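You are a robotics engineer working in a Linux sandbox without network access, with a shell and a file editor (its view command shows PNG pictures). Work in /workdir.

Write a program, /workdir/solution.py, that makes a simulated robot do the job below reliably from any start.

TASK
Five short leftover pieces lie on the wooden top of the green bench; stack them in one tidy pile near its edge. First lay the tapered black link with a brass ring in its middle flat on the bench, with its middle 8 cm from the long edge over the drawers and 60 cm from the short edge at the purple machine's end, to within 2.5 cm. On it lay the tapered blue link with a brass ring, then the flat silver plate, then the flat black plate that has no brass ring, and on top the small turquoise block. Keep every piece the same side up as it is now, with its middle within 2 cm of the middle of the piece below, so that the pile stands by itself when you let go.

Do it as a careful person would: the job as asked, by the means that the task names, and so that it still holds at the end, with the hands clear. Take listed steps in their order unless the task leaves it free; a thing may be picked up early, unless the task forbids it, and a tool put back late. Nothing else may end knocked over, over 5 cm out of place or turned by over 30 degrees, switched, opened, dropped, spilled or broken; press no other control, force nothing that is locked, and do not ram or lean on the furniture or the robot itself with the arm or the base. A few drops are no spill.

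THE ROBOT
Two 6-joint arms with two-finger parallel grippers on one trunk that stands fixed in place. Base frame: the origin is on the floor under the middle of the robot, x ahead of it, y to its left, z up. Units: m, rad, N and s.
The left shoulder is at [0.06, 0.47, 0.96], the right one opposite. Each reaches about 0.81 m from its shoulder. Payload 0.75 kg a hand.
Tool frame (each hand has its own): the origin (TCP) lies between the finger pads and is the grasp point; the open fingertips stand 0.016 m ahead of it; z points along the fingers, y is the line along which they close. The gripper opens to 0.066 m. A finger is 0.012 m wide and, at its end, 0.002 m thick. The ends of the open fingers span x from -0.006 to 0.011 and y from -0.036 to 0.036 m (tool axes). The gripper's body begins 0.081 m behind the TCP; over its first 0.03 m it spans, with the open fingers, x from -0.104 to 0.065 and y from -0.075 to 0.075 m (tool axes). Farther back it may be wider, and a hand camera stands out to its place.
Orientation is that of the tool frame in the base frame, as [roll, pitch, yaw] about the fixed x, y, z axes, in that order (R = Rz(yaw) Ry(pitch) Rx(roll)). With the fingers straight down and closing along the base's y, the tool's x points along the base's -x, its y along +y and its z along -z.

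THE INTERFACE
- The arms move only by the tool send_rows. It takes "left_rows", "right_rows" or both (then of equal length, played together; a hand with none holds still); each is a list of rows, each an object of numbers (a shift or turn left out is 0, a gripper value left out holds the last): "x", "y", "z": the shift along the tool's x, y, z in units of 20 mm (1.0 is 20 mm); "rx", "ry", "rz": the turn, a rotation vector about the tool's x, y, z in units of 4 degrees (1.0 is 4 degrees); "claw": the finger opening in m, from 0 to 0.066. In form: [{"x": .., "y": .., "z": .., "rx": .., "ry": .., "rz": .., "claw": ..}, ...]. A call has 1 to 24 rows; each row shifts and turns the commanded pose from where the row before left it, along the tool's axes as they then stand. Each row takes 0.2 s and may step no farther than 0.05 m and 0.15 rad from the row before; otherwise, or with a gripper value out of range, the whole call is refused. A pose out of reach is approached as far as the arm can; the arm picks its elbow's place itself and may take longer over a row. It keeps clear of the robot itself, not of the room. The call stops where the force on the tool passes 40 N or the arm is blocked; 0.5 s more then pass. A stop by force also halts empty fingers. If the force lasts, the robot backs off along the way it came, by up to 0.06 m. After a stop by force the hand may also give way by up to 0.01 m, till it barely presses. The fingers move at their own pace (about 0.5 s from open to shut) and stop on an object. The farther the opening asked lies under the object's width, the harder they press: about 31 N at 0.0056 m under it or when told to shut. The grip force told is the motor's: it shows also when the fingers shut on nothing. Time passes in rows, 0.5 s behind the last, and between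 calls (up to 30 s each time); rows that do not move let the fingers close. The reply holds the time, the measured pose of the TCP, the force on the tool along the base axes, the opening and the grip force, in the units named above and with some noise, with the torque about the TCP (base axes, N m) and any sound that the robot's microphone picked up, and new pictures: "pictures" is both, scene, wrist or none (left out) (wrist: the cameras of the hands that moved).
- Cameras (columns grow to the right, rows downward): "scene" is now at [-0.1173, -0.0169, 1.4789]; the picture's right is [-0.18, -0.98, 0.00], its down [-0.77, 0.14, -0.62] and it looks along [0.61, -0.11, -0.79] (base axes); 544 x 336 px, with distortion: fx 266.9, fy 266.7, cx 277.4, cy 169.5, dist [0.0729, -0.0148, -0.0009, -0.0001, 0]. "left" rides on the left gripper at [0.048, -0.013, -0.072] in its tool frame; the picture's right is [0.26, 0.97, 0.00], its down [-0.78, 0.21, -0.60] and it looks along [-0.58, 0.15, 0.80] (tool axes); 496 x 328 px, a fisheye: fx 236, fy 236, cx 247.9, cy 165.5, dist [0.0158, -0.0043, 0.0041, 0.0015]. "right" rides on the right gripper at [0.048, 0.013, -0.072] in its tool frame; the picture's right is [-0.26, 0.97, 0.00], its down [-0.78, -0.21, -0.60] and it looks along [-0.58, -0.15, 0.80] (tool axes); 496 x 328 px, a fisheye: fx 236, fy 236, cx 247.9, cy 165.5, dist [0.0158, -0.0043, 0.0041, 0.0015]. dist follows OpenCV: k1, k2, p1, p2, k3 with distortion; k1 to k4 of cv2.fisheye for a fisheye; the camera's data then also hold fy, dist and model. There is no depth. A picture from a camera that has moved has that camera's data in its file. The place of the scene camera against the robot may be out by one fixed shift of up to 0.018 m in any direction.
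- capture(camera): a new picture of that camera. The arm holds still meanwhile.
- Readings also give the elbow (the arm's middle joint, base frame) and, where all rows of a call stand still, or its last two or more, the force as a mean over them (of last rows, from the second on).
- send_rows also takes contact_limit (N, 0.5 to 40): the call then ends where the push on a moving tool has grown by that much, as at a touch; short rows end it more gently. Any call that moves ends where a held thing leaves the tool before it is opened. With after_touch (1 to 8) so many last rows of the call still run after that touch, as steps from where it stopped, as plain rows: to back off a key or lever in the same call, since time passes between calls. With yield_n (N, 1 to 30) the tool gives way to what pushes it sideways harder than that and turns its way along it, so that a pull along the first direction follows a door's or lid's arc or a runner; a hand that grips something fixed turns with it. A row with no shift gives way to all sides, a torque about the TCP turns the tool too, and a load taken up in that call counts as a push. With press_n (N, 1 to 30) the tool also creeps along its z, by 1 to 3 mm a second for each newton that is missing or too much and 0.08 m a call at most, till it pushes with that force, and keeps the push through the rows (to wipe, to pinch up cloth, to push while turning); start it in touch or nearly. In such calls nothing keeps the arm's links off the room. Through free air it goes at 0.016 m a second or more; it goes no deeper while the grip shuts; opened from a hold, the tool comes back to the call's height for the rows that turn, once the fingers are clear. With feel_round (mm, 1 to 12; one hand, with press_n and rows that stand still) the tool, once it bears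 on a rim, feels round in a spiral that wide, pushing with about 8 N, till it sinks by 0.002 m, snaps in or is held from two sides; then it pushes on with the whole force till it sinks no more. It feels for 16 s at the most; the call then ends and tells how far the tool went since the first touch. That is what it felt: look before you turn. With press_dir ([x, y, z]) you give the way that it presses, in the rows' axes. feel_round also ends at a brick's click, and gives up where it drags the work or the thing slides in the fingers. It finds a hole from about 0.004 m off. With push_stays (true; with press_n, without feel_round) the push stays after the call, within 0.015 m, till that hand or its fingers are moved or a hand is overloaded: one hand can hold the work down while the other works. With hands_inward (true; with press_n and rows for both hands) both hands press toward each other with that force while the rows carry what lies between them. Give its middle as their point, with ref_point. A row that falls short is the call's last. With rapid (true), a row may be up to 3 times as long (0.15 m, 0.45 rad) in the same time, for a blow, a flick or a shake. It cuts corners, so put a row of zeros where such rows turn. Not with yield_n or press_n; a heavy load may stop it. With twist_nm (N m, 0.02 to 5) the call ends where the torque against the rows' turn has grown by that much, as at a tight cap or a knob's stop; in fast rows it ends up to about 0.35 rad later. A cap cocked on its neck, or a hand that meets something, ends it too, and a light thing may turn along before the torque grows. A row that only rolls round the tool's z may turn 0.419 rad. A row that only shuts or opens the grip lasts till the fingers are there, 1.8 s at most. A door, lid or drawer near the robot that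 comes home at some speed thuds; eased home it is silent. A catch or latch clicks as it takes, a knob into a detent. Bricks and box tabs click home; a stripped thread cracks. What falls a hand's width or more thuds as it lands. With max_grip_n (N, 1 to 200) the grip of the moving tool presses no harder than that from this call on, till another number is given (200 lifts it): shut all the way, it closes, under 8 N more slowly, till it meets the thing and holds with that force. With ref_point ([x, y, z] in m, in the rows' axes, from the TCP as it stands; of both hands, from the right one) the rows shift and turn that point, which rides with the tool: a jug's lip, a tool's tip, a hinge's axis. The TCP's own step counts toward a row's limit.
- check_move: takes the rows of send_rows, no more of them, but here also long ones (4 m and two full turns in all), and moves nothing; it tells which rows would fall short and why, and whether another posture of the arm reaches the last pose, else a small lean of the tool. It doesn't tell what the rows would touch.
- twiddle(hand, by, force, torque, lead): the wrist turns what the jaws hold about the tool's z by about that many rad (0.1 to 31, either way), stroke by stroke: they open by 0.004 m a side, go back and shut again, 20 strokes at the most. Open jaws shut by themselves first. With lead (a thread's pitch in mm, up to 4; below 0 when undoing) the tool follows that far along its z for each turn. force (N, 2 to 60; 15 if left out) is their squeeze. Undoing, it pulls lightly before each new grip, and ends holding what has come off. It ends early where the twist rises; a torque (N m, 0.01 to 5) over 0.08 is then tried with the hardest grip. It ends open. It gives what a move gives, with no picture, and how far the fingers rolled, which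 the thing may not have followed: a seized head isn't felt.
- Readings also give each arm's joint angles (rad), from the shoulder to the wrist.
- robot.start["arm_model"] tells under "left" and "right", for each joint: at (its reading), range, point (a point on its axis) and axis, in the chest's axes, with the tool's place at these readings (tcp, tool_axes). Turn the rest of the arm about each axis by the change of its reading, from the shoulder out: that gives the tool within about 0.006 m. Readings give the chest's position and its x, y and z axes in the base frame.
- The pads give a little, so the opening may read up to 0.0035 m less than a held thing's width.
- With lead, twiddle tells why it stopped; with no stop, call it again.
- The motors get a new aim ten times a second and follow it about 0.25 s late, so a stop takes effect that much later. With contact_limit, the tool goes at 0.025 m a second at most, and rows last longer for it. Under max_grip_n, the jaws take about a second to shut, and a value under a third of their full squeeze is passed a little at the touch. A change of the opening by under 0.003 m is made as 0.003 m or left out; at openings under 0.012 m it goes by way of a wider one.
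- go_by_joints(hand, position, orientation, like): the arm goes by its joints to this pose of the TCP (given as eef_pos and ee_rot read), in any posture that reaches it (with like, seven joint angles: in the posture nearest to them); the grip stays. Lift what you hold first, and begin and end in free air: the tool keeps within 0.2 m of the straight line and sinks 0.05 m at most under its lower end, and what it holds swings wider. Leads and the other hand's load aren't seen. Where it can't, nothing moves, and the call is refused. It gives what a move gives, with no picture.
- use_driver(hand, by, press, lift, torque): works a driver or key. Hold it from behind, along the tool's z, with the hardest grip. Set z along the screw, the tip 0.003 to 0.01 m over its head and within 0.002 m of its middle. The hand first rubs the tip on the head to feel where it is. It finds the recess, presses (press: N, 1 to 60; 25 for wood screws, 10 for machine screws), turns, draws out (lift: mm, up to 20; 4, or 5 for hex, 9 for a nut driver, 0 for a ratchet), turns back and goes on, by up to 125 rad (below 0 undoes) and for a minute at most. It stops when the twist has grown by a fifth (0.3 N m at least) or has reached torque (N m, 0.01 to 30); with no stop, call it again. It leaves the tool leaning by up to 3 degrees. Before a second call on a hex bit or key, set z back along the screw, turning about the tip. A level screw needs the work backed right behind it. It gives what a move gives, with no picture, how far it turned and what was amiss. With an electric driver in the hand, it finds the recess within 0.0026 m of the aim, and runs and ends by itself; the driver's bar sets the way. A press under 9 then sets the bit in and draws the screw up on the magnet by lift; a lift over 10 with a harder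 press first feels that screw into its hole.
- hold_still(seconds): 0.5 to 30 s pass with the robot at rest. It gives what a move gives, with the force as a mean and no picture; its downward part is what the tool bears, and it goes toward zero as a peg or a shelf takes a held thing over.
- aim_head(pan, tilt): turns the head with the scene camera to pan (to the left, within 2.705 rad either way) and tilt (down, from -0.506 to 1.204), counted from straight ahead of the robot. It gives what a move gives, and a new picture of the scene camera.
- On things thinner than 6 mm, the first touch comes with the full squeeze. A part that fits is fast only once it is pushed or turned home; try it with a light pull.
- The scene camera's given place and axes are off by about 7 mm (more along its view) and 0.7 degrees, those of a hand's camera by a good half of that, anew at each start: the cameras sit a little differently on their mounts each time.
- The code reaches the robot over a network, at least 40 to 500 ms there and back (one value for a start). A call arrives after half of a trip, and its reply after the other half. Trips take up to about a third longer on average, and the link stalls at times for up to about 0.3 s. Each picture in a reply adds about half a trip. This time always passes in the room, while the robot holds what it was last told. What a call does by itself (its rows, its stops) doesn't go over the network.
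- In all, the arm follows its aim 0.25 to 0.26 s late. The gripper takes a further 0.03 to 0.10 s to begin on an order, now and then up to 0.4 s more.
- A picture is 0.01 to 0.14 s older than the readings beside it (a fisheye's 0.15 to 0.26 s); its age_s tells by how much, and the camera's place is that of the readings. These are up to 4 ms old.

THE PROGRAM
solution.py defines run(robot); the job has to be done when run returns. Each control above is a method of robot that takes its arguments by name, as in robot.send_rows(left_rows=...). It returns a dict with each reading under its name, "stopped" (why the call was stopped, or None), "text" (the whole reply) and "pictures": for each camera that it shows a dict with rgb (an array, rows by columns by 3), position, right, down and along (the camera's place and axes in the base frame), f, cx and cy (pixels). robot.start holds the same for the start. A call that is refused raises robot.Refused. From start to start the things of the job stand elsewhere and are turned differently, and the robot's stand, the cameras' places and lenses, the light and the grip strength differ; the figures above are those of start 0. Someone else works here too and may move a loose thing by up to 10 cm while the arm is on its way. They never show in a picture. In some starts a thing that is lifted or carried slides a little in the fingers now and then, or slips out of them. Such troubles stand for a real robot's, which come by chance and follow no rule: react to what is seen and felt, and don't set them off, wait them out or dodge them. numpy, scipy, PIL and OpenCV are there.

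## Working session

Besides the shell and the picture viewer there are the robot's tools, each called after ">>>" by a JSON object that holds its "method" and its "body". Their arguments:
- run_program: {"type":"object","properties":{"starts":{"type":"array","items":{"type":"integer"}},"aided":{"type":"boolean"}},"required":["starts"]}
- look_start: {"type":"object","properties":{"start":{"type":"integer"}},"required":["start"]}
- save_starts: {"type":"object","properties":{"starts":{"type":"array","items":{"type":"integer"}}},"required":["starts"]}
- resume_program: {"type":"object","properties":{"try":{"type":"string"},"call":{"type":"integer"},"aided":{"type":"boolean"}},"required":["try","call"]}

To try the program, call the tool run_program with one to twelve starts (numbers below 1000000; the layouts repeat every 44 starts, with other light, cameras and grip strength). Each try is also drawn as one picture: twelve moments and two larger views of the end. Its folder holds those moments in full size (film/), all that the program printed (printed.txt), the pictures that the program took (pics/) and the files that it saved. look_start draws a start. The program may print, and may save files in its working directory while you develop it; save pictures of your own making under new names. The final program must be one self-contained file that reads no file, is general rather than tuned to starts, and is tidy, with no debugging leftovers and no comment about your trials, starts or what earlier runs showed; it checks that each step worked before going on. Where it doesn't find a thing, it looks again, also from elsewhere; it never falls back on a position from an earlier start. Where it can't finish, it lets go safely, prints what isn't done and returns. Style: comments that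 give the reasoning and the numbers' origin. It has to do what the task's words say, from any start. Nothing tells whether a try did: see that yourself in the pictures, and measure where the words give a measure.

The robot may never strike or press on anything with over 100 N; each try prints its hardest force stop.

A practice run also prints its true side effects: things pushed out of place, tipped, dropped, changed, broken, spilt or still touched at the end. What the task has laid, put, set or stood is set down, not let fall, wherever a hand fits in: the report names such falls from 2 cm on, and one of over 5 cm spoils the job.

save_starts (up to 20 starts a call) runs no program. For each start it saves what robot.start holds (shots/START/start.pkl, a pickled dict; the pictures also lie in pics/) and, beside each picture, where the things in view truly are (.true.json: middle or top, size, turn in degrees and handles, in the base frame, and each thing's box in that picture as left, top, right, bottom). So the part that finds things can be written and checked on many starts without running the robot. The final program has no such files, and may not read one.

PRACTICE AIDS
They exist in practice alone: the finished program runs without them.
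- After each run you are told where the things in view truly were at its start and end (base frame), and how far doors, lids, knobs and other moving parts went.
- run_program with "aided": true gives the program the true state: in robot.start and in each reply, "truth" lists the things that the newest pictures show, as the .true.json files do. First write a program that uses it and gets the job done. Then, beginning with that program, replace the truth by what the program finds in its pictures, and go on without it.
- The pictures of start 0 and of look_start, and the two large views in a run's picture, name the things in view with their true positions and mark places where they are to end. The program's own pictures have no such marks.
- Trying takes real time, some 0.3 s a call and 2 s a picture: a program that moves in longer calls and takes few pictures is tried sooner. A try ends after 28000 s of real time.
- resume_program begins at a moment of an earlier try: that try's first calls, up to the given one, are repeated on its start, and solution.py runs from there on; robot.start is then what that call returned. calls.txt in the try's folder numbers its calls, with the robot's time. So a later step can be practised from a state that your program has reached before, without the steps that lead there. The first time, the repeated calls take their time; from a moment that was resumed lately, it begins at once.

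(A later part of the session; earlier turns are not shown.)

```bash
cd /workdir && cat src/40_arm.py
```

```text
# ---------------------------------------------------------------- the arms

class Setback(Exception):
    """A step didn't go as meant; the job lets go, looks again and plans anew."""


FINGERS_DOWN = np.diag([-1.0, 1.0, -1.0])
JOINTS = np.arange(6)
# The ranges of the arm model less 0.04 rad, in this program's angles: waist (kept to the front),
# shoulder, elbow (0 is straight), forearm roll, wrist pitch, tool roll.
JOINT_MIN = np.array([-1.6, -1.56, 0.04, -3.01, 0.1, -3.01])
JOINT_MAX = np.array([1.6, 1.37, 2.86, 3.01, 2.15, 3.01])
STRAIGHTEST = 0.25      # elbow angle that leaves 5 mm of reach
# How far a joint's lag may stray from the typical one; one that falls further short is blocked.
LAG_SPREAD = np.array([[6, 15, 12, 8, 10, 10], [6, 10, 10, 8, 10, 10]]) * 1e-3
# The readings' error acts like an offset of about 1.5 degrees in each joint, plus the centimetre
# by which the head camera misplaces the robot.  It drifts by so much for each rad gone.
ARM_ERROR = np.repeat([1.5 * DEG, 1.5 * DEG, 10 * MM], 3)
ARM_DRIFT = np.repeat([0.15 * DEG, 0.45 * DEG, 1 * MM], 3)


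def typical_lag(joints):
    """How far the command has to lead each joint (rad) when it turns down and when it turns up.

    Friction and gravity add up when shoulder and elbow lift the hand, else they nearly cancel.
    """
    lifting = -26 - 32 * np.sin(joints[1])
    return np.array([[-3, lifting, -15, -3, -4, -3], [4, -3, 2, 3, 5, 4]]) * 1e-3


def leeway(joints):
    """How far the joints stay from the ends of their ranges."""
    return np.minimum(joints - JOINT_MIN, JOINT_MAX - joints).min()


class Arm:
    """One arm: its kinematics, where its hand truly is, and moves that allow for friction."""

    def __init__(self, robot, side):
        self.robot, self.side = robot, side
        model = robot.start["arm_model"][side]
        chain = np.array([*np.array(model["point"])[[1, 3, 5]], model["tcp"]])
        self.shoulder = chain[0] + robot.start["chest position"]
        self.upper, self.fore, self.wrist = np.linalg.norm(np.diff(chain, axis=0), axis=1)
        self.stand = Pose()         # the robot's base in the bench's frame
        self.load = None            # the held piece, as a Body in the tool's frame
        self._read(robot.start)
        self.command, self.seen_at = self.joints, self.joints
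        self.way = np.ones(6, int)              # 1 where a joint last turned up
        self.extra_lag = np.zeros((2, 6))       # learnt on the way, on top of the typical lag
        self.camera = Estimate(lambda state: self._hand_at(state) @ self.mount, ARM_ERROR)
        self.mount = self.forward(self.joints).inverse() @ View(robot.start["pictures"][side]).told
        # Parked, the hand is drawn in, high, and out of the head camera's way.
        outward = np.sign(self.shoulder[1])
        self.parked = self.inverse(Pose(self.shoulder + (0.17, 0.23 * outward, 0.17),
                                        rot_z(0.9 * outward) @ FINGERS_DOWN))

    @property
    def holding(self):
        return self.load is not None and self.opening > 15 * MM     # half the narrowest piece

    def forward(self, joints):
        """The tool's pose in the base frame."""
        upper = rot_z(joints[0]) @ rot_y(joints[1])
        fore = upper @ rot_y(joints[2])
        tool = fore @ rot_z(joints[3]) @ rot_y(joints[4]) @ rot_z(joints[5])
        return Pose(self.shoulder + self.upper * upper[:, 2] + self.fore * fore[:, 2]
                    + self.wrist * tool[:, 2], tool)

    def inverse(self, tool, straightest=0.0):
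        """Joints, elbow up, for a pose in the base frame; one too far out is drawn in level."""
        x, y, z = tool.p - self.wrist * tool.R[:, 2] - self.shoulder
        a, b = self.upper, self.fore
        cosine = min((x * x + y * y + z * z - a * a - b * b) / (2 * a * b), np.cos(straightest))
        elbow = np.arccos(cosine)
        shoulder = np.arccos(z / np.sqrt(a * a + b * b + 2 * a * b * cosine)) \
            - np.arctan2(b * np.sin(elbow), a + b * cosine)
        waist = np.arctan2(y, x)
        rest = (rot_z(waist) @ rot_y(shoulder + elbow)).T @ tool.R
        return np.array([waist, shoulder, elbow, np.arctan2(rest[1, 2], rest[0, 2]),
                         np.arccos(rest[2, 2]), np.arctan2(rest[2, 1], -rest[2, 0])])

    def _hand_at(self, error, joints=None):
        joints = self.joints if joints is None else joints
        return (self.stand @ self.forward(joints + error[:6])).shifted(error[6:])

    def hand(self, joints=None):
        """Where the tool truly is, now or at these readings."""
        return self._hand_at(self.camera.state, joints)

    def joints_for(self, hand):
        """The readings at which the tool truly has this pose, or comes near it."""
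        error = self.camera.state
        joints = self.inverse(self.stand.inverse() @ hand.shifted(-error[6:]),
                              STRAIGHTEST + max(error[2], 0))
        return np.clip(joints - error[:6], JOINT_MIN, JOINT_MAX)

    def reachable(self, hand):
        return self.hand(self.joints_for(hand))

    def _read(self, reply):
        turn = Rotation.from_euler("xyz", reply[self.side + "_ee_rot"]).as_matrix()
        self.joints = self.inverse(Pose(reply[self.side + "_eef_pos"], turn))
        self.opening = reply[self.side + "_opening"]
        self.reply = reply

    def _send(self, commands, claw=None, **options):
        """Command the joints through these angles, in rows well inside the robot's limits.

        False after a false stop: with the elbow under 1 rad, friction alone can read as 40 N.
        """
        rows, pose = [], self.forward(self.command)
        for start, end in zip([self.command] + commands, commands):
            step = self.forward(end).minus(pose)
            count = 1 + int(max(np.linalg.norm(step[:3]) / 0.04, np.linalg.norm(step[3:]) / 0.13))
            for joints in np.linspace(start, end, count + 1)[1:]:
                last, pose = pose, self.forward(joints)
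                shift, turn = pose.minus(last).reshape(2, 3) @ last.R
                rows.append(dict(zip(("x", "y", "z", "rx", "ry", "rz"),
                                     [*shift / (20 * MM), *turn / (4 * DEG)])))
        if claw is not None:
            rows[0]["claw"] = claw
        for first in range(0, len(rows), 24):
            self._read(self.robot.send_rows(**{self.side + "_rows": rows[first:first + 24]},
                                            **options))
            if stopped := self.reply["stopped"]:
                self.command = self.joints      # as the robot has reset it
                if "force on the tool" in stopped and self.joints[2] < 1:
                    return False
                raise Setback(stopped)
        self.command = commands[-1]
        return True

    def _rest(self, rows, **options):
        for _ in range(3):
            if self._send([self.command] * rows, **options):
                return
        raise Setback(f"the {self.side} hand is pressed against something")

    def _led(self, joints):
        """The command that brings each joint there, turning the way that it last did."""
        return joints + (typical_lag(joints) + self.extra_lag)[self.way, JOINTS]

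    def _drive(self, path, learn=True, stalls=0):
        """Take the joints along a path; after a false stop go on, unless they keep stalling."""
        start = held = self.joints
        command, moved, commands = self.command, np.zeros(6, bool), []
        for joints in path:
            turning = np.abs(joints - held) > 1.5e-3
            self.way = np.where(turning, joints > held, self.way)
            held = np.where(turning, joints, held)
            command = np.where(turning, self._led(joints), command)
            moved |= turning
            commands.append(command)
        if not self._send(commands):
            stalls += np.abs(self.joints - start).max() < 0.02
            if stalls > 2:
                raise Setback(f"the {self.side} hand is held up")
            rest = path[np.linalg.norm(path - self.joints, axis=1).argmin() + 1:]
            if len(rest):
                self._drive(rest, False, stalls)
        elif learn:
            short = moved * np.clip(held - self.joints, -0.02, 0.02)
            self.extra_lag[self.way, JOINTS] += 0.7 * short
            self.extra_lag = np.clip(self.extra_lag, -LAG_SPREAD, LAG_SPREAD)

    def follow(self, hands, learn=True):
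        """Go through these true poses of the tool, one each 0.2 s."""
        path = np.array([self.joints_for(hand) for hand in hands])
        if np.abs(np.diff([self.joints, *path], axis=0)).max() > 1:
            raise Setback(f"the {self.side} wrist would have to flip")
        self._drive(path, learn)

    def line(self, hand, step=15 * MM, learn=True):
        start = self.hand()
        change = hand.minus(start)
        count = 1 + int(max(np.linalg.norm(change[:3]) / step, np.linalg.norm(change[3:]) / 0.08))
        self.follow([start.nudged(change * share) for share in np.linspace(0, 1, count + 1)[1:]],
                    learn)

    def settle(self, hand, within=1.5 * MM):
        """Go to a pose, or as near as the arm reaches, and work off what friction leaves."""
        hand = self.reachable(hand)
        for _ in range(6):
            self.line(hand, step=8 * MM)
            miss = np.linalg.norm(self.hand().p - hand.p)
            if miss < within:
                return
        if miss > within + 5 * MM:
            raise Setback(f"the {self.side} hand is held up")

    def touch_down(self, hand):
        """Go down to a pose and on till the hand stops following; then take the push off.

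        The force readings are mostly friction, but the arm is soft (about 1 N a millimetre),
        so a step of 4 mm that it doesn't follow tells a touch, and presses only lightly.
        """
        self.line(hand.shifted(-2 * MM * UP), step=4 * MM, learn=False)
        aim = self.joints_for(hand.shifted(-2 * MM * UP))
        for depth in np.arange(6, 100, 4) * MM:
            before, last = self.hand().p[2], aim
            aim = self.joints_for(hand.shifted(-depth * UP))
            self._send([self.command + aim - last])
            if before - self.hand().p[2] < 1.2 * MM and self.hand().p[2] > hand.p[2] - depth + MM:
                break
        self._send([self._led(self.joints)])

    def swing(self, joints):
        """Go by the joints, through free air."""
        change = np.abs(joints - self.joints)
        count = 1 + int(max(change.sum() / 0.14, change[:3].sum() / 0.08))
        self._drive(np.linspace(self.joints, joints, count + 1)[1:])

    def _drawn_in(self, joints):
        """The same waist and rolls with the arm folded as when parked."""
        return np.where([0, 1, 1, 0, 1, 0], self.parked, joints)

    def reach_out(self, hand):
        """From the parked pose to a pose over the bench: turn first, so as to pass the wheel."""
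        above = self.joints_for(hand.shifted(0.07 * UP))
        self.swing(self._drawn_in(above))
        self.swing(above)
        self.line(hand, step=25 * MM)

    def park(self, rise=0.08):
        self.line(self.hand().shifted(rise * UP), step=25 * MM)
        self.swing(self._drawn_in(self.joints))
        self.swing(self.parked)
        # Rows are relative, so their errors add up; this absolute move pins the command again.
        tool = self.forward(self.command)
        with suppress(self.robot.Refused):
            self._read(self.robot.go_by_joints(
                hand=self.side, position=list(tool.p), like=self.reply[self.side + "_joint angles"],
                orientation=list(Rotation.from_matrix(tool.R).as_euler("xyz"))))
        self.extra_lag = np.zeros((2, 6))

    def grip(self, opening):
        self._rest(3, claw=opening)

    def picture(self):
        """A picture after two still rows, since it is up to 0.26 s older than the readings."""
        self._rest(2, pictures="wrist")
        self.camera.loosen((np.linalg.norm(self.joints - self.seen_at) + 0.15) * ARM_DRIFT)
        self.seen_at = self.joints
        return View(self.reply["pictures"][self.side])

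    def calibrate(self):
        """Find how the camera sits on the hand (up to 1 cm off) from the fingers in its picture."""
        for opening in (WIDE_OPEN, 50 * MM, 40 * MM):
            self.grip(opening)
            view, parts = self.picture(), fingers(self.opening)
            blades = [Body(*part) for part in parts[::2]]
            camera = Body(None, self.mount, [5 * MM] * 3 + [0.3 * DEG] * 3)
            starts = [(0, 0, 0)] + box(*[(-4 * MM, 4 * MM)] * 3)
            fit = max((EdgeFit(view, camera, blades, (15, 10, 6, 4, 3, 2, 2),
                               {camera: np.r_[start, 0, 0, 0]}, parts[1::2]) for start in starts),
                      key=lambda fit: fit.merit)
            if min(fit.support.values()) > 0.55:
                self.mount = fit.pose(camera)
                return
```

```bash
cd /workdir && cat src/50_world.py
```

```text
# ---------------------------------------------------------------- what lies where

# Blur and glare shift all of a body's edges alike, so together they are worth only a few points.
EDGE_WORTH = 8


class Piece:
    def __init__(self, name, solid, colour):
        self.name, self.solid, self.colour = name, solid, colour
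        self.body = None        # where it lies; None till it is found and while it is held
        self.under = None       # the piece that it lies on
        self.sure = False       # whether it has been seen there
        self.attempts = []      # the failed ones, as (arm, tool pose)

    @property
    def pose(self):
        return self.body.pose

    @property
    def top(self):
        """The pose of a piece lying squarely on this one."""
        return self.pose.shifted(UP * self.solid.size[2])

    def lay(self, pose, under=None, doubt=3 * MM):
        """Take it to lie flat at this place; the doubt holds for its middle and its ends."""
        place = (*pose.p[:2], under.top.p[2] if under else 0.0)
        sigma = doubt, doubt, 0.5 * MM if under else 1e-6, 1e-6, 1e-6, doubt / 0.05
        self.body = Body(self.solid, flat(place, pose.yaw), sigma)
        self.under, self.sure = under, False

    def failures(self):
        """The failed attempts on it where it lies now."""
        return [(arm, hand) for arm, hand in self.attempts if hand.apart(self.pose) < 25 * MM]

    def yaws(self, turns):
        """Its yaw plus each of the turns; a link's taper also tells its two ends apart."""
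        flips = (0, np.pi) if self.solid in TURNED else (0,)
        return [self.pose.yaw + turn + flip for turn in turns for flip in flips]


class World:
    """The bench and the things on it, as the cameras tell them."""

    def __init__(self, robot):
        self.robot = robot
        self.pieces = [Piece(*entry) for entry in ORDER]
        self.clutter = []       # other loose things, as (solid, pose)
        self.guess, self.told = Pose(), Pose()
        # The head camera's error on its mount, then the error of the robot's guessed stand.
        self.head = Estimate(
            lambda state: self.stand(state) @ self.told @ Pose().nudged(state[:6]),
            [9 * MM] * 3 + [0.7 * DEG] * 3 + [30 * MM] * 2 + [3 * DEG])

    def stand(self, state):
        """The robot's base in the bench's frame."""
        return self.guess.nudged(np.r_[state[6:8], 0, 0, 0, state[8]])

    def lying(self):
        return [piece for piece in self.pieces if piece.body]

    def upon(self, piece):
        return next((other for other in self.lying() if other.under is piece), None)

    def uncovered(self):
        return [piece for piece in self.lying() if not self.upon(piece)]

    def covered(self):
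        return [piece for piece in self.lying() if self.upon(piece)]

    def missing(self):
        return [piece for piece in self.pieces if not piece.sure and not self.upon(piece)]

    def obstacles(self, but=None):
        return FIXTURES + self.clutter + [(piece.solid, piece.pose)
                                          for piece in self.lying() if piece is not but]

    def support_at(self, place):
        """The uncovered piece, if any, on which something with its middle there would rest."""
        for piece in self.uncovered():
            level = np.array([*place[:2], piece.pose.p[2] + 5 * MM])
            if piece.solid.distance(piece.pose.inverse()(level)) < 0:
                return piece
        return None

    def head_view(self, pan, tilt=0.8):
        return View(self.robot.aim_head(pan=pan, tilt=tilt)["pictures"]["scene"])

    def _aim(self, view):
        self.told = view.told
        self.head.loosen([0.5 * MM] * 3 + [0.05 * DEG] * 3 + [0.5 * MM] * 2 + [0.05 * DEG])

    def find_bench(self):
        """Fit the bench's outline in three pictures, which between them show both its ends.

        Its known size corrects the head camera's height and tilt, on which the 60 cm hang.
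        """
        for tilt in (0.8, 0.7, 0.9):
            views = [self.head_view(pan, tilt) for pan in (-0.5, 0.55, 0.0)]
            # Any bench whose corner is within reach of the right arm, squarely or not.
            self.guess = match(views[0], views[0].told, views[0].likeness["wood"], BENCH,
                               Pose((0.3, -0.6, BENCH_HEIGHT)), 0.45,
                               np.arange(-15, 16, 1.5) * DEG, 10 * MM).pose.inverse()
            bench, support = Body(BENCH, Pose()), {}
            unsure = self.head.state, self.head.cov
            # Each round weighs all three pictures anew, so that none can lead the others astray.
            for reach in (12, 12, 10, 8, 6, 4, 3, 2, 2):
                starts = {self.head: self.head.state}
                self.head.state, self.head.cov = unsure
                for view in views:
                    self._aim(view)
                    fit = EdgeFit(view, self.head, [bench], [reach], starts, FIXTURES)
                    fit.adopt()
                    support[view] = fit.support[bench]
            if min(support.values()) > 0.5:
                return views[::-1]
            self.head.state, self.head.cov = unsure
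        raise Setback("the bench's edges can't be made out")

    def track(self, view, camera):
        """Refine the camera and the uncovered pieces near their known places; gives those seen."""
        eye, slope = camera.pose, camera.slope(camera.state)
        spread = slope @ camera.cov @ slope.T
        screens, found = FIXTURES + [(piece.solid, piece.pose) for piece in self.covered()], {}
        for piece in self.uncovered():
            sight = piece.pose.p - eye.p
            distance = np.linalg.norm(sight)
            # From afar and flatter than 22 degrees a piece is only a sliver.
            if -sight[2] < 0.37 * distance - 0.02 or not view.pixels(eye.inverse()(
                    piece.pose(piece.solid.corners)))[1].any():
                continue
            # A camera's error moves the piece along the bench by more, the flatter the sight.
            lever = np.c_[np.eye(3), np.cross(np.eye(3), sight).T]
            shift = (np.eye(3) - np.outer(sight, UP) / sight[2]) @ lever
            doubt = np.sqrt(np.trace(shift @ spread @ shift.T) + np.trace(piece.body.cov[:2, :2]))
            # Glare can turn black to grey, so on bare wood anything else counts half.
            image = view.likeness[piece.colour]
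            image = image if piece.under else (image + view.likeness["any"]) / 2
            best = match(view, eye, image, piece.solid, piece.pose, min(2.5 * doubt + 0.01, 0.06),
                         piece.yaws(np.arange(-12, 13, 4) * DEG), max(MM, distance / 400), screens)
            if best.contrast > 0.3 and best.shown > 0.25:
                found[piece] = best
        return self._fit(view, camera, found, screens)

    def _fit(self, view, camera, found, screens):
        """Fit the found pieces and the bench; pieces whose edges don't bear out are dropped."""
        while True:
            bodies, starts = {}, {}
            for piece, (pose, _, _) in found.items():
                turn = wrap(pose.yaw - piece.pose.yaw)
                solid = TURNED[piece.solid] if abs(turn) > np.pi / 2 else piece.solid
                bodies[piece] = body = Body(solid, piece.pose)
                # Between two pictures a piece may have been nudged, and the map isn't exact.
                body.cov = piece.body.cov
                body.loosen([1.5 * MM] * 2 + [1e-6] * 3 + [1.5 * DEG])
                starts[body] = np.r_[pose.p - piece.pose.p, 0, 0, wrap(turn, np.pi)]
            # The pieces first pull the camera near enough for the bench's edge to be found.
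            rough = EdgeFit(view, camera, list(bodies.values()), (5, 4, 3), starts, screens)
            starts = {part: rough.state[slot] for part, slot in rough.slots.items()}
            fit = EdgeFit(view, camera, [*bodies.values(), Body(BENCH, Pose())], (8, 5, 3, 2, 1.5),
                          starts, screens, EDGE_WORTH)
            # The more glare has washed out a piece's colour, the more of its edges have to show.
            proof = {piece: fit.support[bodies[piece]] - max(0.75 - found[piece].contrast, 0)
                     for piece in found}
            # A fit that needs the camera 6 sigma from its place has taken one edge for another.
            if fit.camera_strain < 36 and min(proof.values(), default=1) > 0.4:
                break
            if not found:
                return set()
            del found[min(proof, key=proof.get)]
        fit.adopt()
        for piece, body in bodies.items():
            # Once its offset on the pile has been seen, what is hidden under it moves with it.
            change, below = (body.pose.p - piece.pose.p) * (1, 1, 0), piece.under
            while below and piece.sure:
                below.body.state = below.body.state + np.r_[change, 0, 0, 0]
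                below = below.under
            piece.body, piece.solid, piece.sure = body, body.solid, True
        return set(found)

    def search(self, view, camera, piece, around, radius):
        """Look for a piece on the bare bench; gives a copy of it that lies there, or None."""
        # In the pile, its own place stays ruled out: from above it would pass for one behind.
        but = None if piece.under or self.upon(piece) else piece
        screens = self.obstacles(but)
        avoid = [other.pose.p for other in self.lying() if other is not but]
        image, copy = view.likeness[piece.colour], Piece(piece.name, piece.solid, piece.colour)
        for _ in range(3):
            # The silhouette changes with the place, so match coarsely, then again on the spot.
            copy.lay(match(view, camera.pose, image, copy.solid, around, radius,
                           np.arange(0, 180, 10) * DEG, 2.5 * MM, screens, avoid).pose)
            best = match(view, camera.pose, image, copy.solid, copy.pose, 10 * MM,
                         copy.yaws(np.arange(-9, 10, 3) * DEG), 1.5 * MM, screens, avoid)
            copy.lay(best.pose, doubt=10 * MM)
            # The pieces have a contrast of 0.6 or more; glare on the wood stays under 0.5.
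            if best.contrast > 0.5 and best.shown > 0.7 \
                    and shows_brass(view, camera.pose, copy.top) == (copy.solid in TURNED) \
                    and self._fit(view, camera, {copy: best}, screens):
                return copy
            avoid.append(best.pose.p)
        return None

    def review(self, view, camera, seen, around, radius):
        """Track the pieces in a picture, search it for the others, and add to those seen."""
        seen |= self.track(view, camera)
        for piece in [piece for piece in self.pieces if piece not in seen]:
            above, below = self.upon(piece), piece.under
            # A covered piece can only have been knocked out of the pile, and not far.
            area = (flat(piece.pose.p * (1, 1, 0), 0), 0.15) if above else (around, radius)
            if found := self.search(view, camera, piece, *area):
                piece.body, piece.solid, piece.under, piece.sure = found.body, found.solid, None, True
                seen.add(piece)
                while above:
                    above.lay(above.pose, below, doubt=8 * MM)
                    seen.discard(above)
                    above, below = self.upon(above), above

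    def find_clutter(self, view):
        """Box the dark or blue patches that are neither piece nor fixture, as 25 mm high."""
        cell, eye, like = 4 * MM, self.head.pose, view.likeness
        known = FIXTURES + [(piece.solid, piece.pose) for piece in self.lying()]
        grid, values, shows = top_view(view, eye, like["any"] - like["silver"],
                                       WORK_AREA.p + 3 * MM * UP, WORK_RADIUS, cell, known)
        # Blur and shadows reach 25 mm beyond the things that are known.
        shows = cv2.erode(shows.astype(np.uint8), np.ones((13, 13), np.uint8))
        patches = shows * (values > 0.5) * (grid[..., 0] > 0.01) * (grid[..., 0] < 0.4)
        patches = cv2.morphologyEx(patches, cv2.MORPH_OPEN, np.ones((4, 4), np.uint8))
        self.clutter = []
        for outline in cv2.findContours(patches, cv2.RETR_EXTERNAL, cv2.CHAIN_APPROX_NONE)[0]:
            places = grid[outline[:, 0, 1], outline[:, 0, 0], :2] / MM
            corners = cv2.boxPoints(cv2.minAreaRect(places.astype(np.float32)))
            self.clutter.append((Solid(prism(corners, (0, 25)), 8), Pose()))

    def survey(self, views=()):
        """Bring the map up to date with the head camera, turning it for what it doesn't see."""
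        goal = self.stand(self.head.state).inverse()(GOAL.p)
        ahead = np.arctan2(goal[1] - self.told.p[1], goal[0] - self.told.p[0] + 0.1)
        turned = (self.head_view(ahead + pan, tilt)
                  for pan, tilt in ((0, 0.8), (-0.35, 0.9), (0.35, 0.7)))
        seen, first = set(), None
        for view in itertools.chain(views, turned):
            first = first or view
            self._aim(view)
            self.review(view, self.head, seen, WORK_AREA, WORK_RADIUS)
            if all(piece in seen or self.upon(piece) for piece in self.pieces):
                # Only now is it safe to take all else for clutter.
                self._aim(first)
                self.find_clutter(first)
                return
```

```bash
cd /workdir && cat src/60_plan.py
```

```text
# ---------------------------------------------------------------- planning

# `hold` is the tool's pose in the piece's frame.  The open fingers come down `aside` off the
# piece's middle line, and `skew` degrees off square to it.
Grasp = namedtuple("Grasp", "arm hold opening aside skew cost")
DIP = 12 * MM           # how far friction may let a moving hand sink under its path
CARRY = 30 * MM         # covers that dip and a slide in the fingers, yet keeps a slip's fall short
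DETOUR = 8.0            # cost of a stop on the way; costs of about 1 are mild drawbacks


def grasps(arm, solid, skews=(0,), asides=(0,)):
    """Grips across the piece's width.

    Leaning the hand along the piece adds up to 13 cm of reach; beyond 40 degrees the gripper's
    body would meet the bench.  A positive lean raises the camera, which then sees better.
    """
    _, width, height = solid.size
    leans = (-45, -40, -35, -30, -22, -12, 0, 12, 22, 30, 35, 40)
    for flip, lean, skew, aside in itertools.product((0, 180), leans, skews, asides):
        turn = rot_z((flip + skew) * DEG) @ rot_y(lean * DEG) @ FINGERS_DOWN
        # The tips' lower corner ends a fifth of the piece's height, 2.5 mm or more, over its base.
        low = max(height / 5, 2.5 * MM) + TIP_HALF_WIDTH * abs(np.sin(lean * DEG))
        # The stretch of the pads that lies beside the piece is centred on it.
        pad = (height - low) / 2 / np.cos(lean * DEG)
        hold = Pose(UP * (height + low) / 2 - (TIP_AHEAD - pad) * turn[:, 2], turn)
        opening = WIDE_OPEN if skew else width + 20 * MM
        cost = (1.5 if lean > 0 else 2.5) * (lean / 40) ** 2 + 4 * (skew / 30) ** 2
        yield Grasp(arm, hold, opening, aside * MM * turn[:, 1], skew, cost + abs(aside) / 20)


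def presses(arm, solid):
    """Ways to set the fingertips on the piece's top, on either side of its hole."""
    for yaw, lean in itertools.product((0, 90, 180, 270), (0, 12, 22, 30, 40)):
        turn = rot_z(yaw * DEG) @ rot_y(lean * DEG) @ FINGERS_DOWN
        tips = UP * (solid.size[2] + TIP_HALF_WIDTH * np.sin(lean * DEG))
        yield Grasp(arm, Pose(tips - TIP_AHEAD * turn[:, 2], turn), 16 * MM, np.zeros(3), 0,
                    3 * (lean / 40) ** 2)


def backed(hand, height):
    """The tool drawn back along its fingers till it is so much higher."""
    return hand.shifted(height * hand.R[:, 2] / hand.R[2, 2])


def hand_parts(hand, opening):
    return [(solid, hand @ pose) for solid, pose in fingers(opening)] \
        + [(solid, hand) for solid in BODY]


def gap(parts, obstacles):
    """Least distance between two sets of (solid, pose), up to 3 cm; negative if they overlap."""
    points = np.vstack([pose(solid.points) for solid, pose in parts])
    least = 30 * MM
    low, high = points.min(0) - least, points.max(0) + least
    for solid, pose in obstacles:
        corners = pose(solid.corners)
        if (corners.min(0) < high).all() and (corners.max(0) > low).all():
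            theirs = pose(solid.points)
            least = min(least, solid.distance(pose.inverse()(points)).min(),
                        *(part.distance(at.inverse()(theirs)).min() for part, at in parts))
    return least


def strain(arm, hand):
    """Cost of a pose for the joints: it grows near a straight elbow and near their ends."""
    joints = arm.joints_for(hand.shifted(15 * MM * UP))
    elbow = joints[2] + min(arm.camera.state[2], 0)
    if elbow < STRAIGHTEST + 0.08 or leeway(joints) < 0.04:
        return np.inf
    return 6 * ramp(elbow, 0.8, 0.33) ** 2 + 3 * ramp(leeway(joints), 0.36, 0.04) ** 2


def cheapest(options, extra):
    """The best (cost, item), where extra(item) adds to the cost and is slow to work out."""
    best = np.inf, None
    for cost, item in sorted(options, key=lambda option: option[0]):
        if cost >= best[0]:
            break
        cost += extra(item)
        if cost < best[0]:
            best = cost, item
    return best


class Planner:
    """Ways to take one piece to a goal: straight there, or by a stop where it is gripped anew.

    A stop serves to change hands, or to bring in a piece that only a skewed grip can reach.
    Without a goal the piece is only put out of the way.
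    """

    def __init__(self, world, arms, piece, goal):
        self.arms, self.piece, self.goal = arms, piece, goal
        self.obstacles = world.obstacles(but=piece)

    def crowding(self, grasp, place, gripping=False):
        """Cost of the open hand's nearness to other things, the piece itself and the bench."""
        hand = place @ grasp.hold.shifted(grasp.aside * gripping)
        parts = hand_parts(hand, grasp.opening)
        jaws, body = parts[:-len(BODY)], parts[-len(BODY):]
        body += hand_parts(backed(hand, 40 * MM), grasp.opening)        # on its way in and out
        straddled = [(self.piece.solid, place)] if grasp.opening > self.piece.solid.size[1] else []
        rooms = np.array([gap(jaws, self.obstacles), gap(jaws, straddled),
                          gap(body, self.obstacles + [(BENCH, Pose())])])
        if gripping and grasp.skew:     # the fingers swing the piece square, and shift it by 1 cm
            swung = self.piece.solid, place @ flat((0, 0, 0), grasp.skew * DEG)
            rooms[0] = min(rooms[0], gap([swung], self.obstacles) - 10 * MM)
        tight = ramp(rooms, np.array([10, 9, 16]) * MM, np.array([1, 1, 2]) * MM)
        return np.inf if tight.max() == 1 else tight ** 2 @ (9, 4, 6)

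    @cached_property
    def ends(self):
        """The goal either way round; none if the piece itself has no room there."""
        above = self.goal.shifted(3 * MM * UP)
        level = [(solid, pose) for solid, pose in self.obstacles
                 if pose(solid.corners)[:, 2].max() > above.p[2]]
        if gap([(self.piece.solid, above)], level) < 3 * MM:
            return []
        return [self.goal, self.goal @ flat((0, 0, 0), np.pi)]

    @cached_property
    def stops(self):
        """Free places on the bench, off the pile's site, with the cost of going on from each."""
        finals = [(grasp.cost + strain(arm, end @ grasp.hold) + self.crowding(grasp, end), grasp)
                  for arm in self.arms for grasp in grasps(arm, self.piece.solid)
                  for end in (self.ends if self.goal else [])]
        finals = [final for final in finals if np.isfinite(final[0])]
        stops = []
        for x, y, yaw in itertools.product((0.08, 0.12, 0.16, 0.22), np.arange(0.3, 1.0, 0.05),
                                           (0, 45, 90, 135)):
            place = flat((x, y, 0), yaw * DEG)
            if gap([(self.piece.solid, place)], self.obstacles + [(LINK, GOAL)]) < 30 * MM:
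                continue
            cost = 0.0
            if self.goal:
                cost = cheapest(
                    [(cost + strain(grasp.arm, place @ grasp.hold), grasp) for cost, grasp in finals],
                    lambda grasp: self.crowding(grasp, place))[0]
            if np.isfinite(cost):
                cost += DETOUR + 4 * place.apart(GOAL)
                stops += [(cost, place), (cost, place @ flat((0, 0, 0), np.pi))]
        return stops

    def _reach(self, grasp, start, places):
        """The best of these (cost, place) for a piece that is held by this grasp at start."""
        def extra(place):
            cost = self.crowding(grasp, place)
            return cost if np.isfinite(cost) and self.route(grasp, start, place) else np.inf

        return cheapest([(cost + strain(grasp.arm, place @ grasp.hold) + 3 * place.apart(start)
                          + 2 * (self._turn(grasp, start, place) / np.pi) ** 2, place)
                         for cost, place in places], extra)

    def onward(self, grasp, start):
        """The cost of the rest of the way, and the next place for the piece."""
        best = np.inf, None
        if self.goal and not grasp.skew:
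            best = self._reach(grasp, start, [(0.0, end) for end in self.ends])
        if best[0] > DETOUR:
            best = min(best, self._reach(grasp, start, self.stops), key=lambda option: option[0])
        return best

    def choose(self):
        """The best grasp on the piece as it lies, or None."""
        start = self.piece.pose

        def extra(grasp):
            cost = self.crowding(grasp, start, gripping=True)
            return cost + self.onward(grasp, start)[0] if np.isfinite(cost) else cost

        options = [grasp for arm in self.arms for grasp in itertools.chain(
            grasps(arm, self.piece.solid, asides=(-7, -4, 0, 4, 7)),
            grasps(arm, self.piece.solid, skews=(-40, -34, -27, -20, -10, 10, 20, 27, 34, 40)))]
        return self._best(options, extra)

    def _best(self, options, extra):
        """The cheapest of these grasps, where each failure of a like one counts against it."""
        def cost(grasp):
            hand = self.grip_pose(grasp)
            failures = sum(arm is grasp.arm and np.linalg.norm(hand.minus(tried)[3:]) < 20 * DEG
                           for arm, tried in self.piece.failures())
            return grasp.cost + strain(grasp.arm, hand) + 4 * failures

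        return cheapest([(cost(grasp), grasp) for grasp in options], extra)[1]

    def room(self, shift=0):
        return gap([(self.piece.solid, self.piece.pose.shifted(shift))], self.obstacles)

    def cramped(self, grasp):
        """Whether the fingers would come within about 6 mm of a close neighbour."""
        return self.room() < 25 * MM and self.crowding(grasp, self.piece.pose, gripping=True) > 2

    def slide(self):
        """A way to press on the piece and the shift that gives it the most room; None if none."""
        start, solid, room = self.piece.pose, self.piece.solid, self.room()
        shifts = [rot_z(way * DEG) @ (length, 0, 0)
                  for way in range(0, 360, 30) for length in (0.025, 0.04, 0.06)]
        # Its middle stays 4 cm inside the bench, and it comes no nearer to anything on the way.
        shifts = [shift for shift in shifts if (start.p + shift)[0] > 0.04
                  and self.room(shift) > min(room + 5 * MM, 25 * MM)
                  and all(self.room(shift * share) > min(room, 10 * MM) - MM
                          for share in (0.2, 0.5, 0.75))]
        if self.piece.under or not shifts:
            return None
        shift = max(shifts, key=lambda shift: self.room(shift) - 0.1 * np.linalg.norm(shift)
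                    - 0.05 * start.shifted(shift).apart(GOAL))
        end = start.shifted(shift)
        press = self._best([press for arm in self.arms for press in presses(arm, solid)],
                           lambda press: strain(press.arm, end @ press.hold)
                           + self.crowding(press, start) + self.crowding(press, end))
        return (press, shift) if press else None

    def grip_pose(self, grasp):
        return self.piece.pose @ grasp.hold.shifted(grasp.aside)

    def hover(self, grasp):
        """A pose behind the grip that is clear of things by more than the arm may be off."""
        hands = [grasp.arm.reachable(backed(self.grip_pose(grasp), height))
                 for height in np.arange(0.08, 0.17, 0.02)]
        return max(hands, key=lambda hand: gap(hand_parts(hand, grasp.opening), self.obstacles))

    @staticmethod
    def _turn(grasp, start, end):
        """The piece's turn between two places, the way round that waist and tool roll can go."""
        change = grasp.arm.joints_for(end @ grasp.hold) - grasp.arm.joints_for(start @ grasp.hold)
        rolled = change[0] - change[5]
        return rolled + wrap(end.yaw - start.yaw - rolled)

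    def route(self, grasp, start, end):
        """Tool poses that carry the piece level and low from over start to over end, or None."""
        arm, turn, length = grasp.arm, self._turn(grasp, start, end), end.apart(start)
        shares = np.linspace(0, 1, 2 + int(max(length / 0.02, abs(turn) / 0.1)))
        for low in CARRY + np.array([0, 10, 25, 50]) * MM:
            # It climbs late, but is over a pile's top from 12 cm before it.
            heights = np.maximum.reduce([
                np.full(len(shares), low),
                (start.p[2] + CARRY) * ramp(shares * length, 0.3, 0.12),
                (end.p[2] + CARRY) * ramp((1 - shares) * length, 0.3, 0.12)])
            hands = [flat((*(start.p + (end.p - start.p) * share)[:2], height),
                          start.yaw + turn * share) @ grasp.hold
                     for share, height in zip(shares, heights)]
            path = np.array([arm.joints_for(hand) for hand in hands])
            if np.abs(np.diff(path, axis=0)).max() > 0.5 or leeway(path) <= 0:
                return None
            if all(self._clear(grasp, arm.hand(joints).shifted(-DIP * UP)) for joints in path):
                return hands
        return None

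    def _clear(self, grasp, hand):
        """Whether the hand and its load pass here, with the load's middle over the bench."""
        load = hand @ grasp.hold.inverse()
        parts = [(self.piece.solid, load)] + hand_parts(hand, self.piece.solid.size[1])
        return load.p[0] > 0 and gap(parts, self.obstacles) > 8 * MM
```

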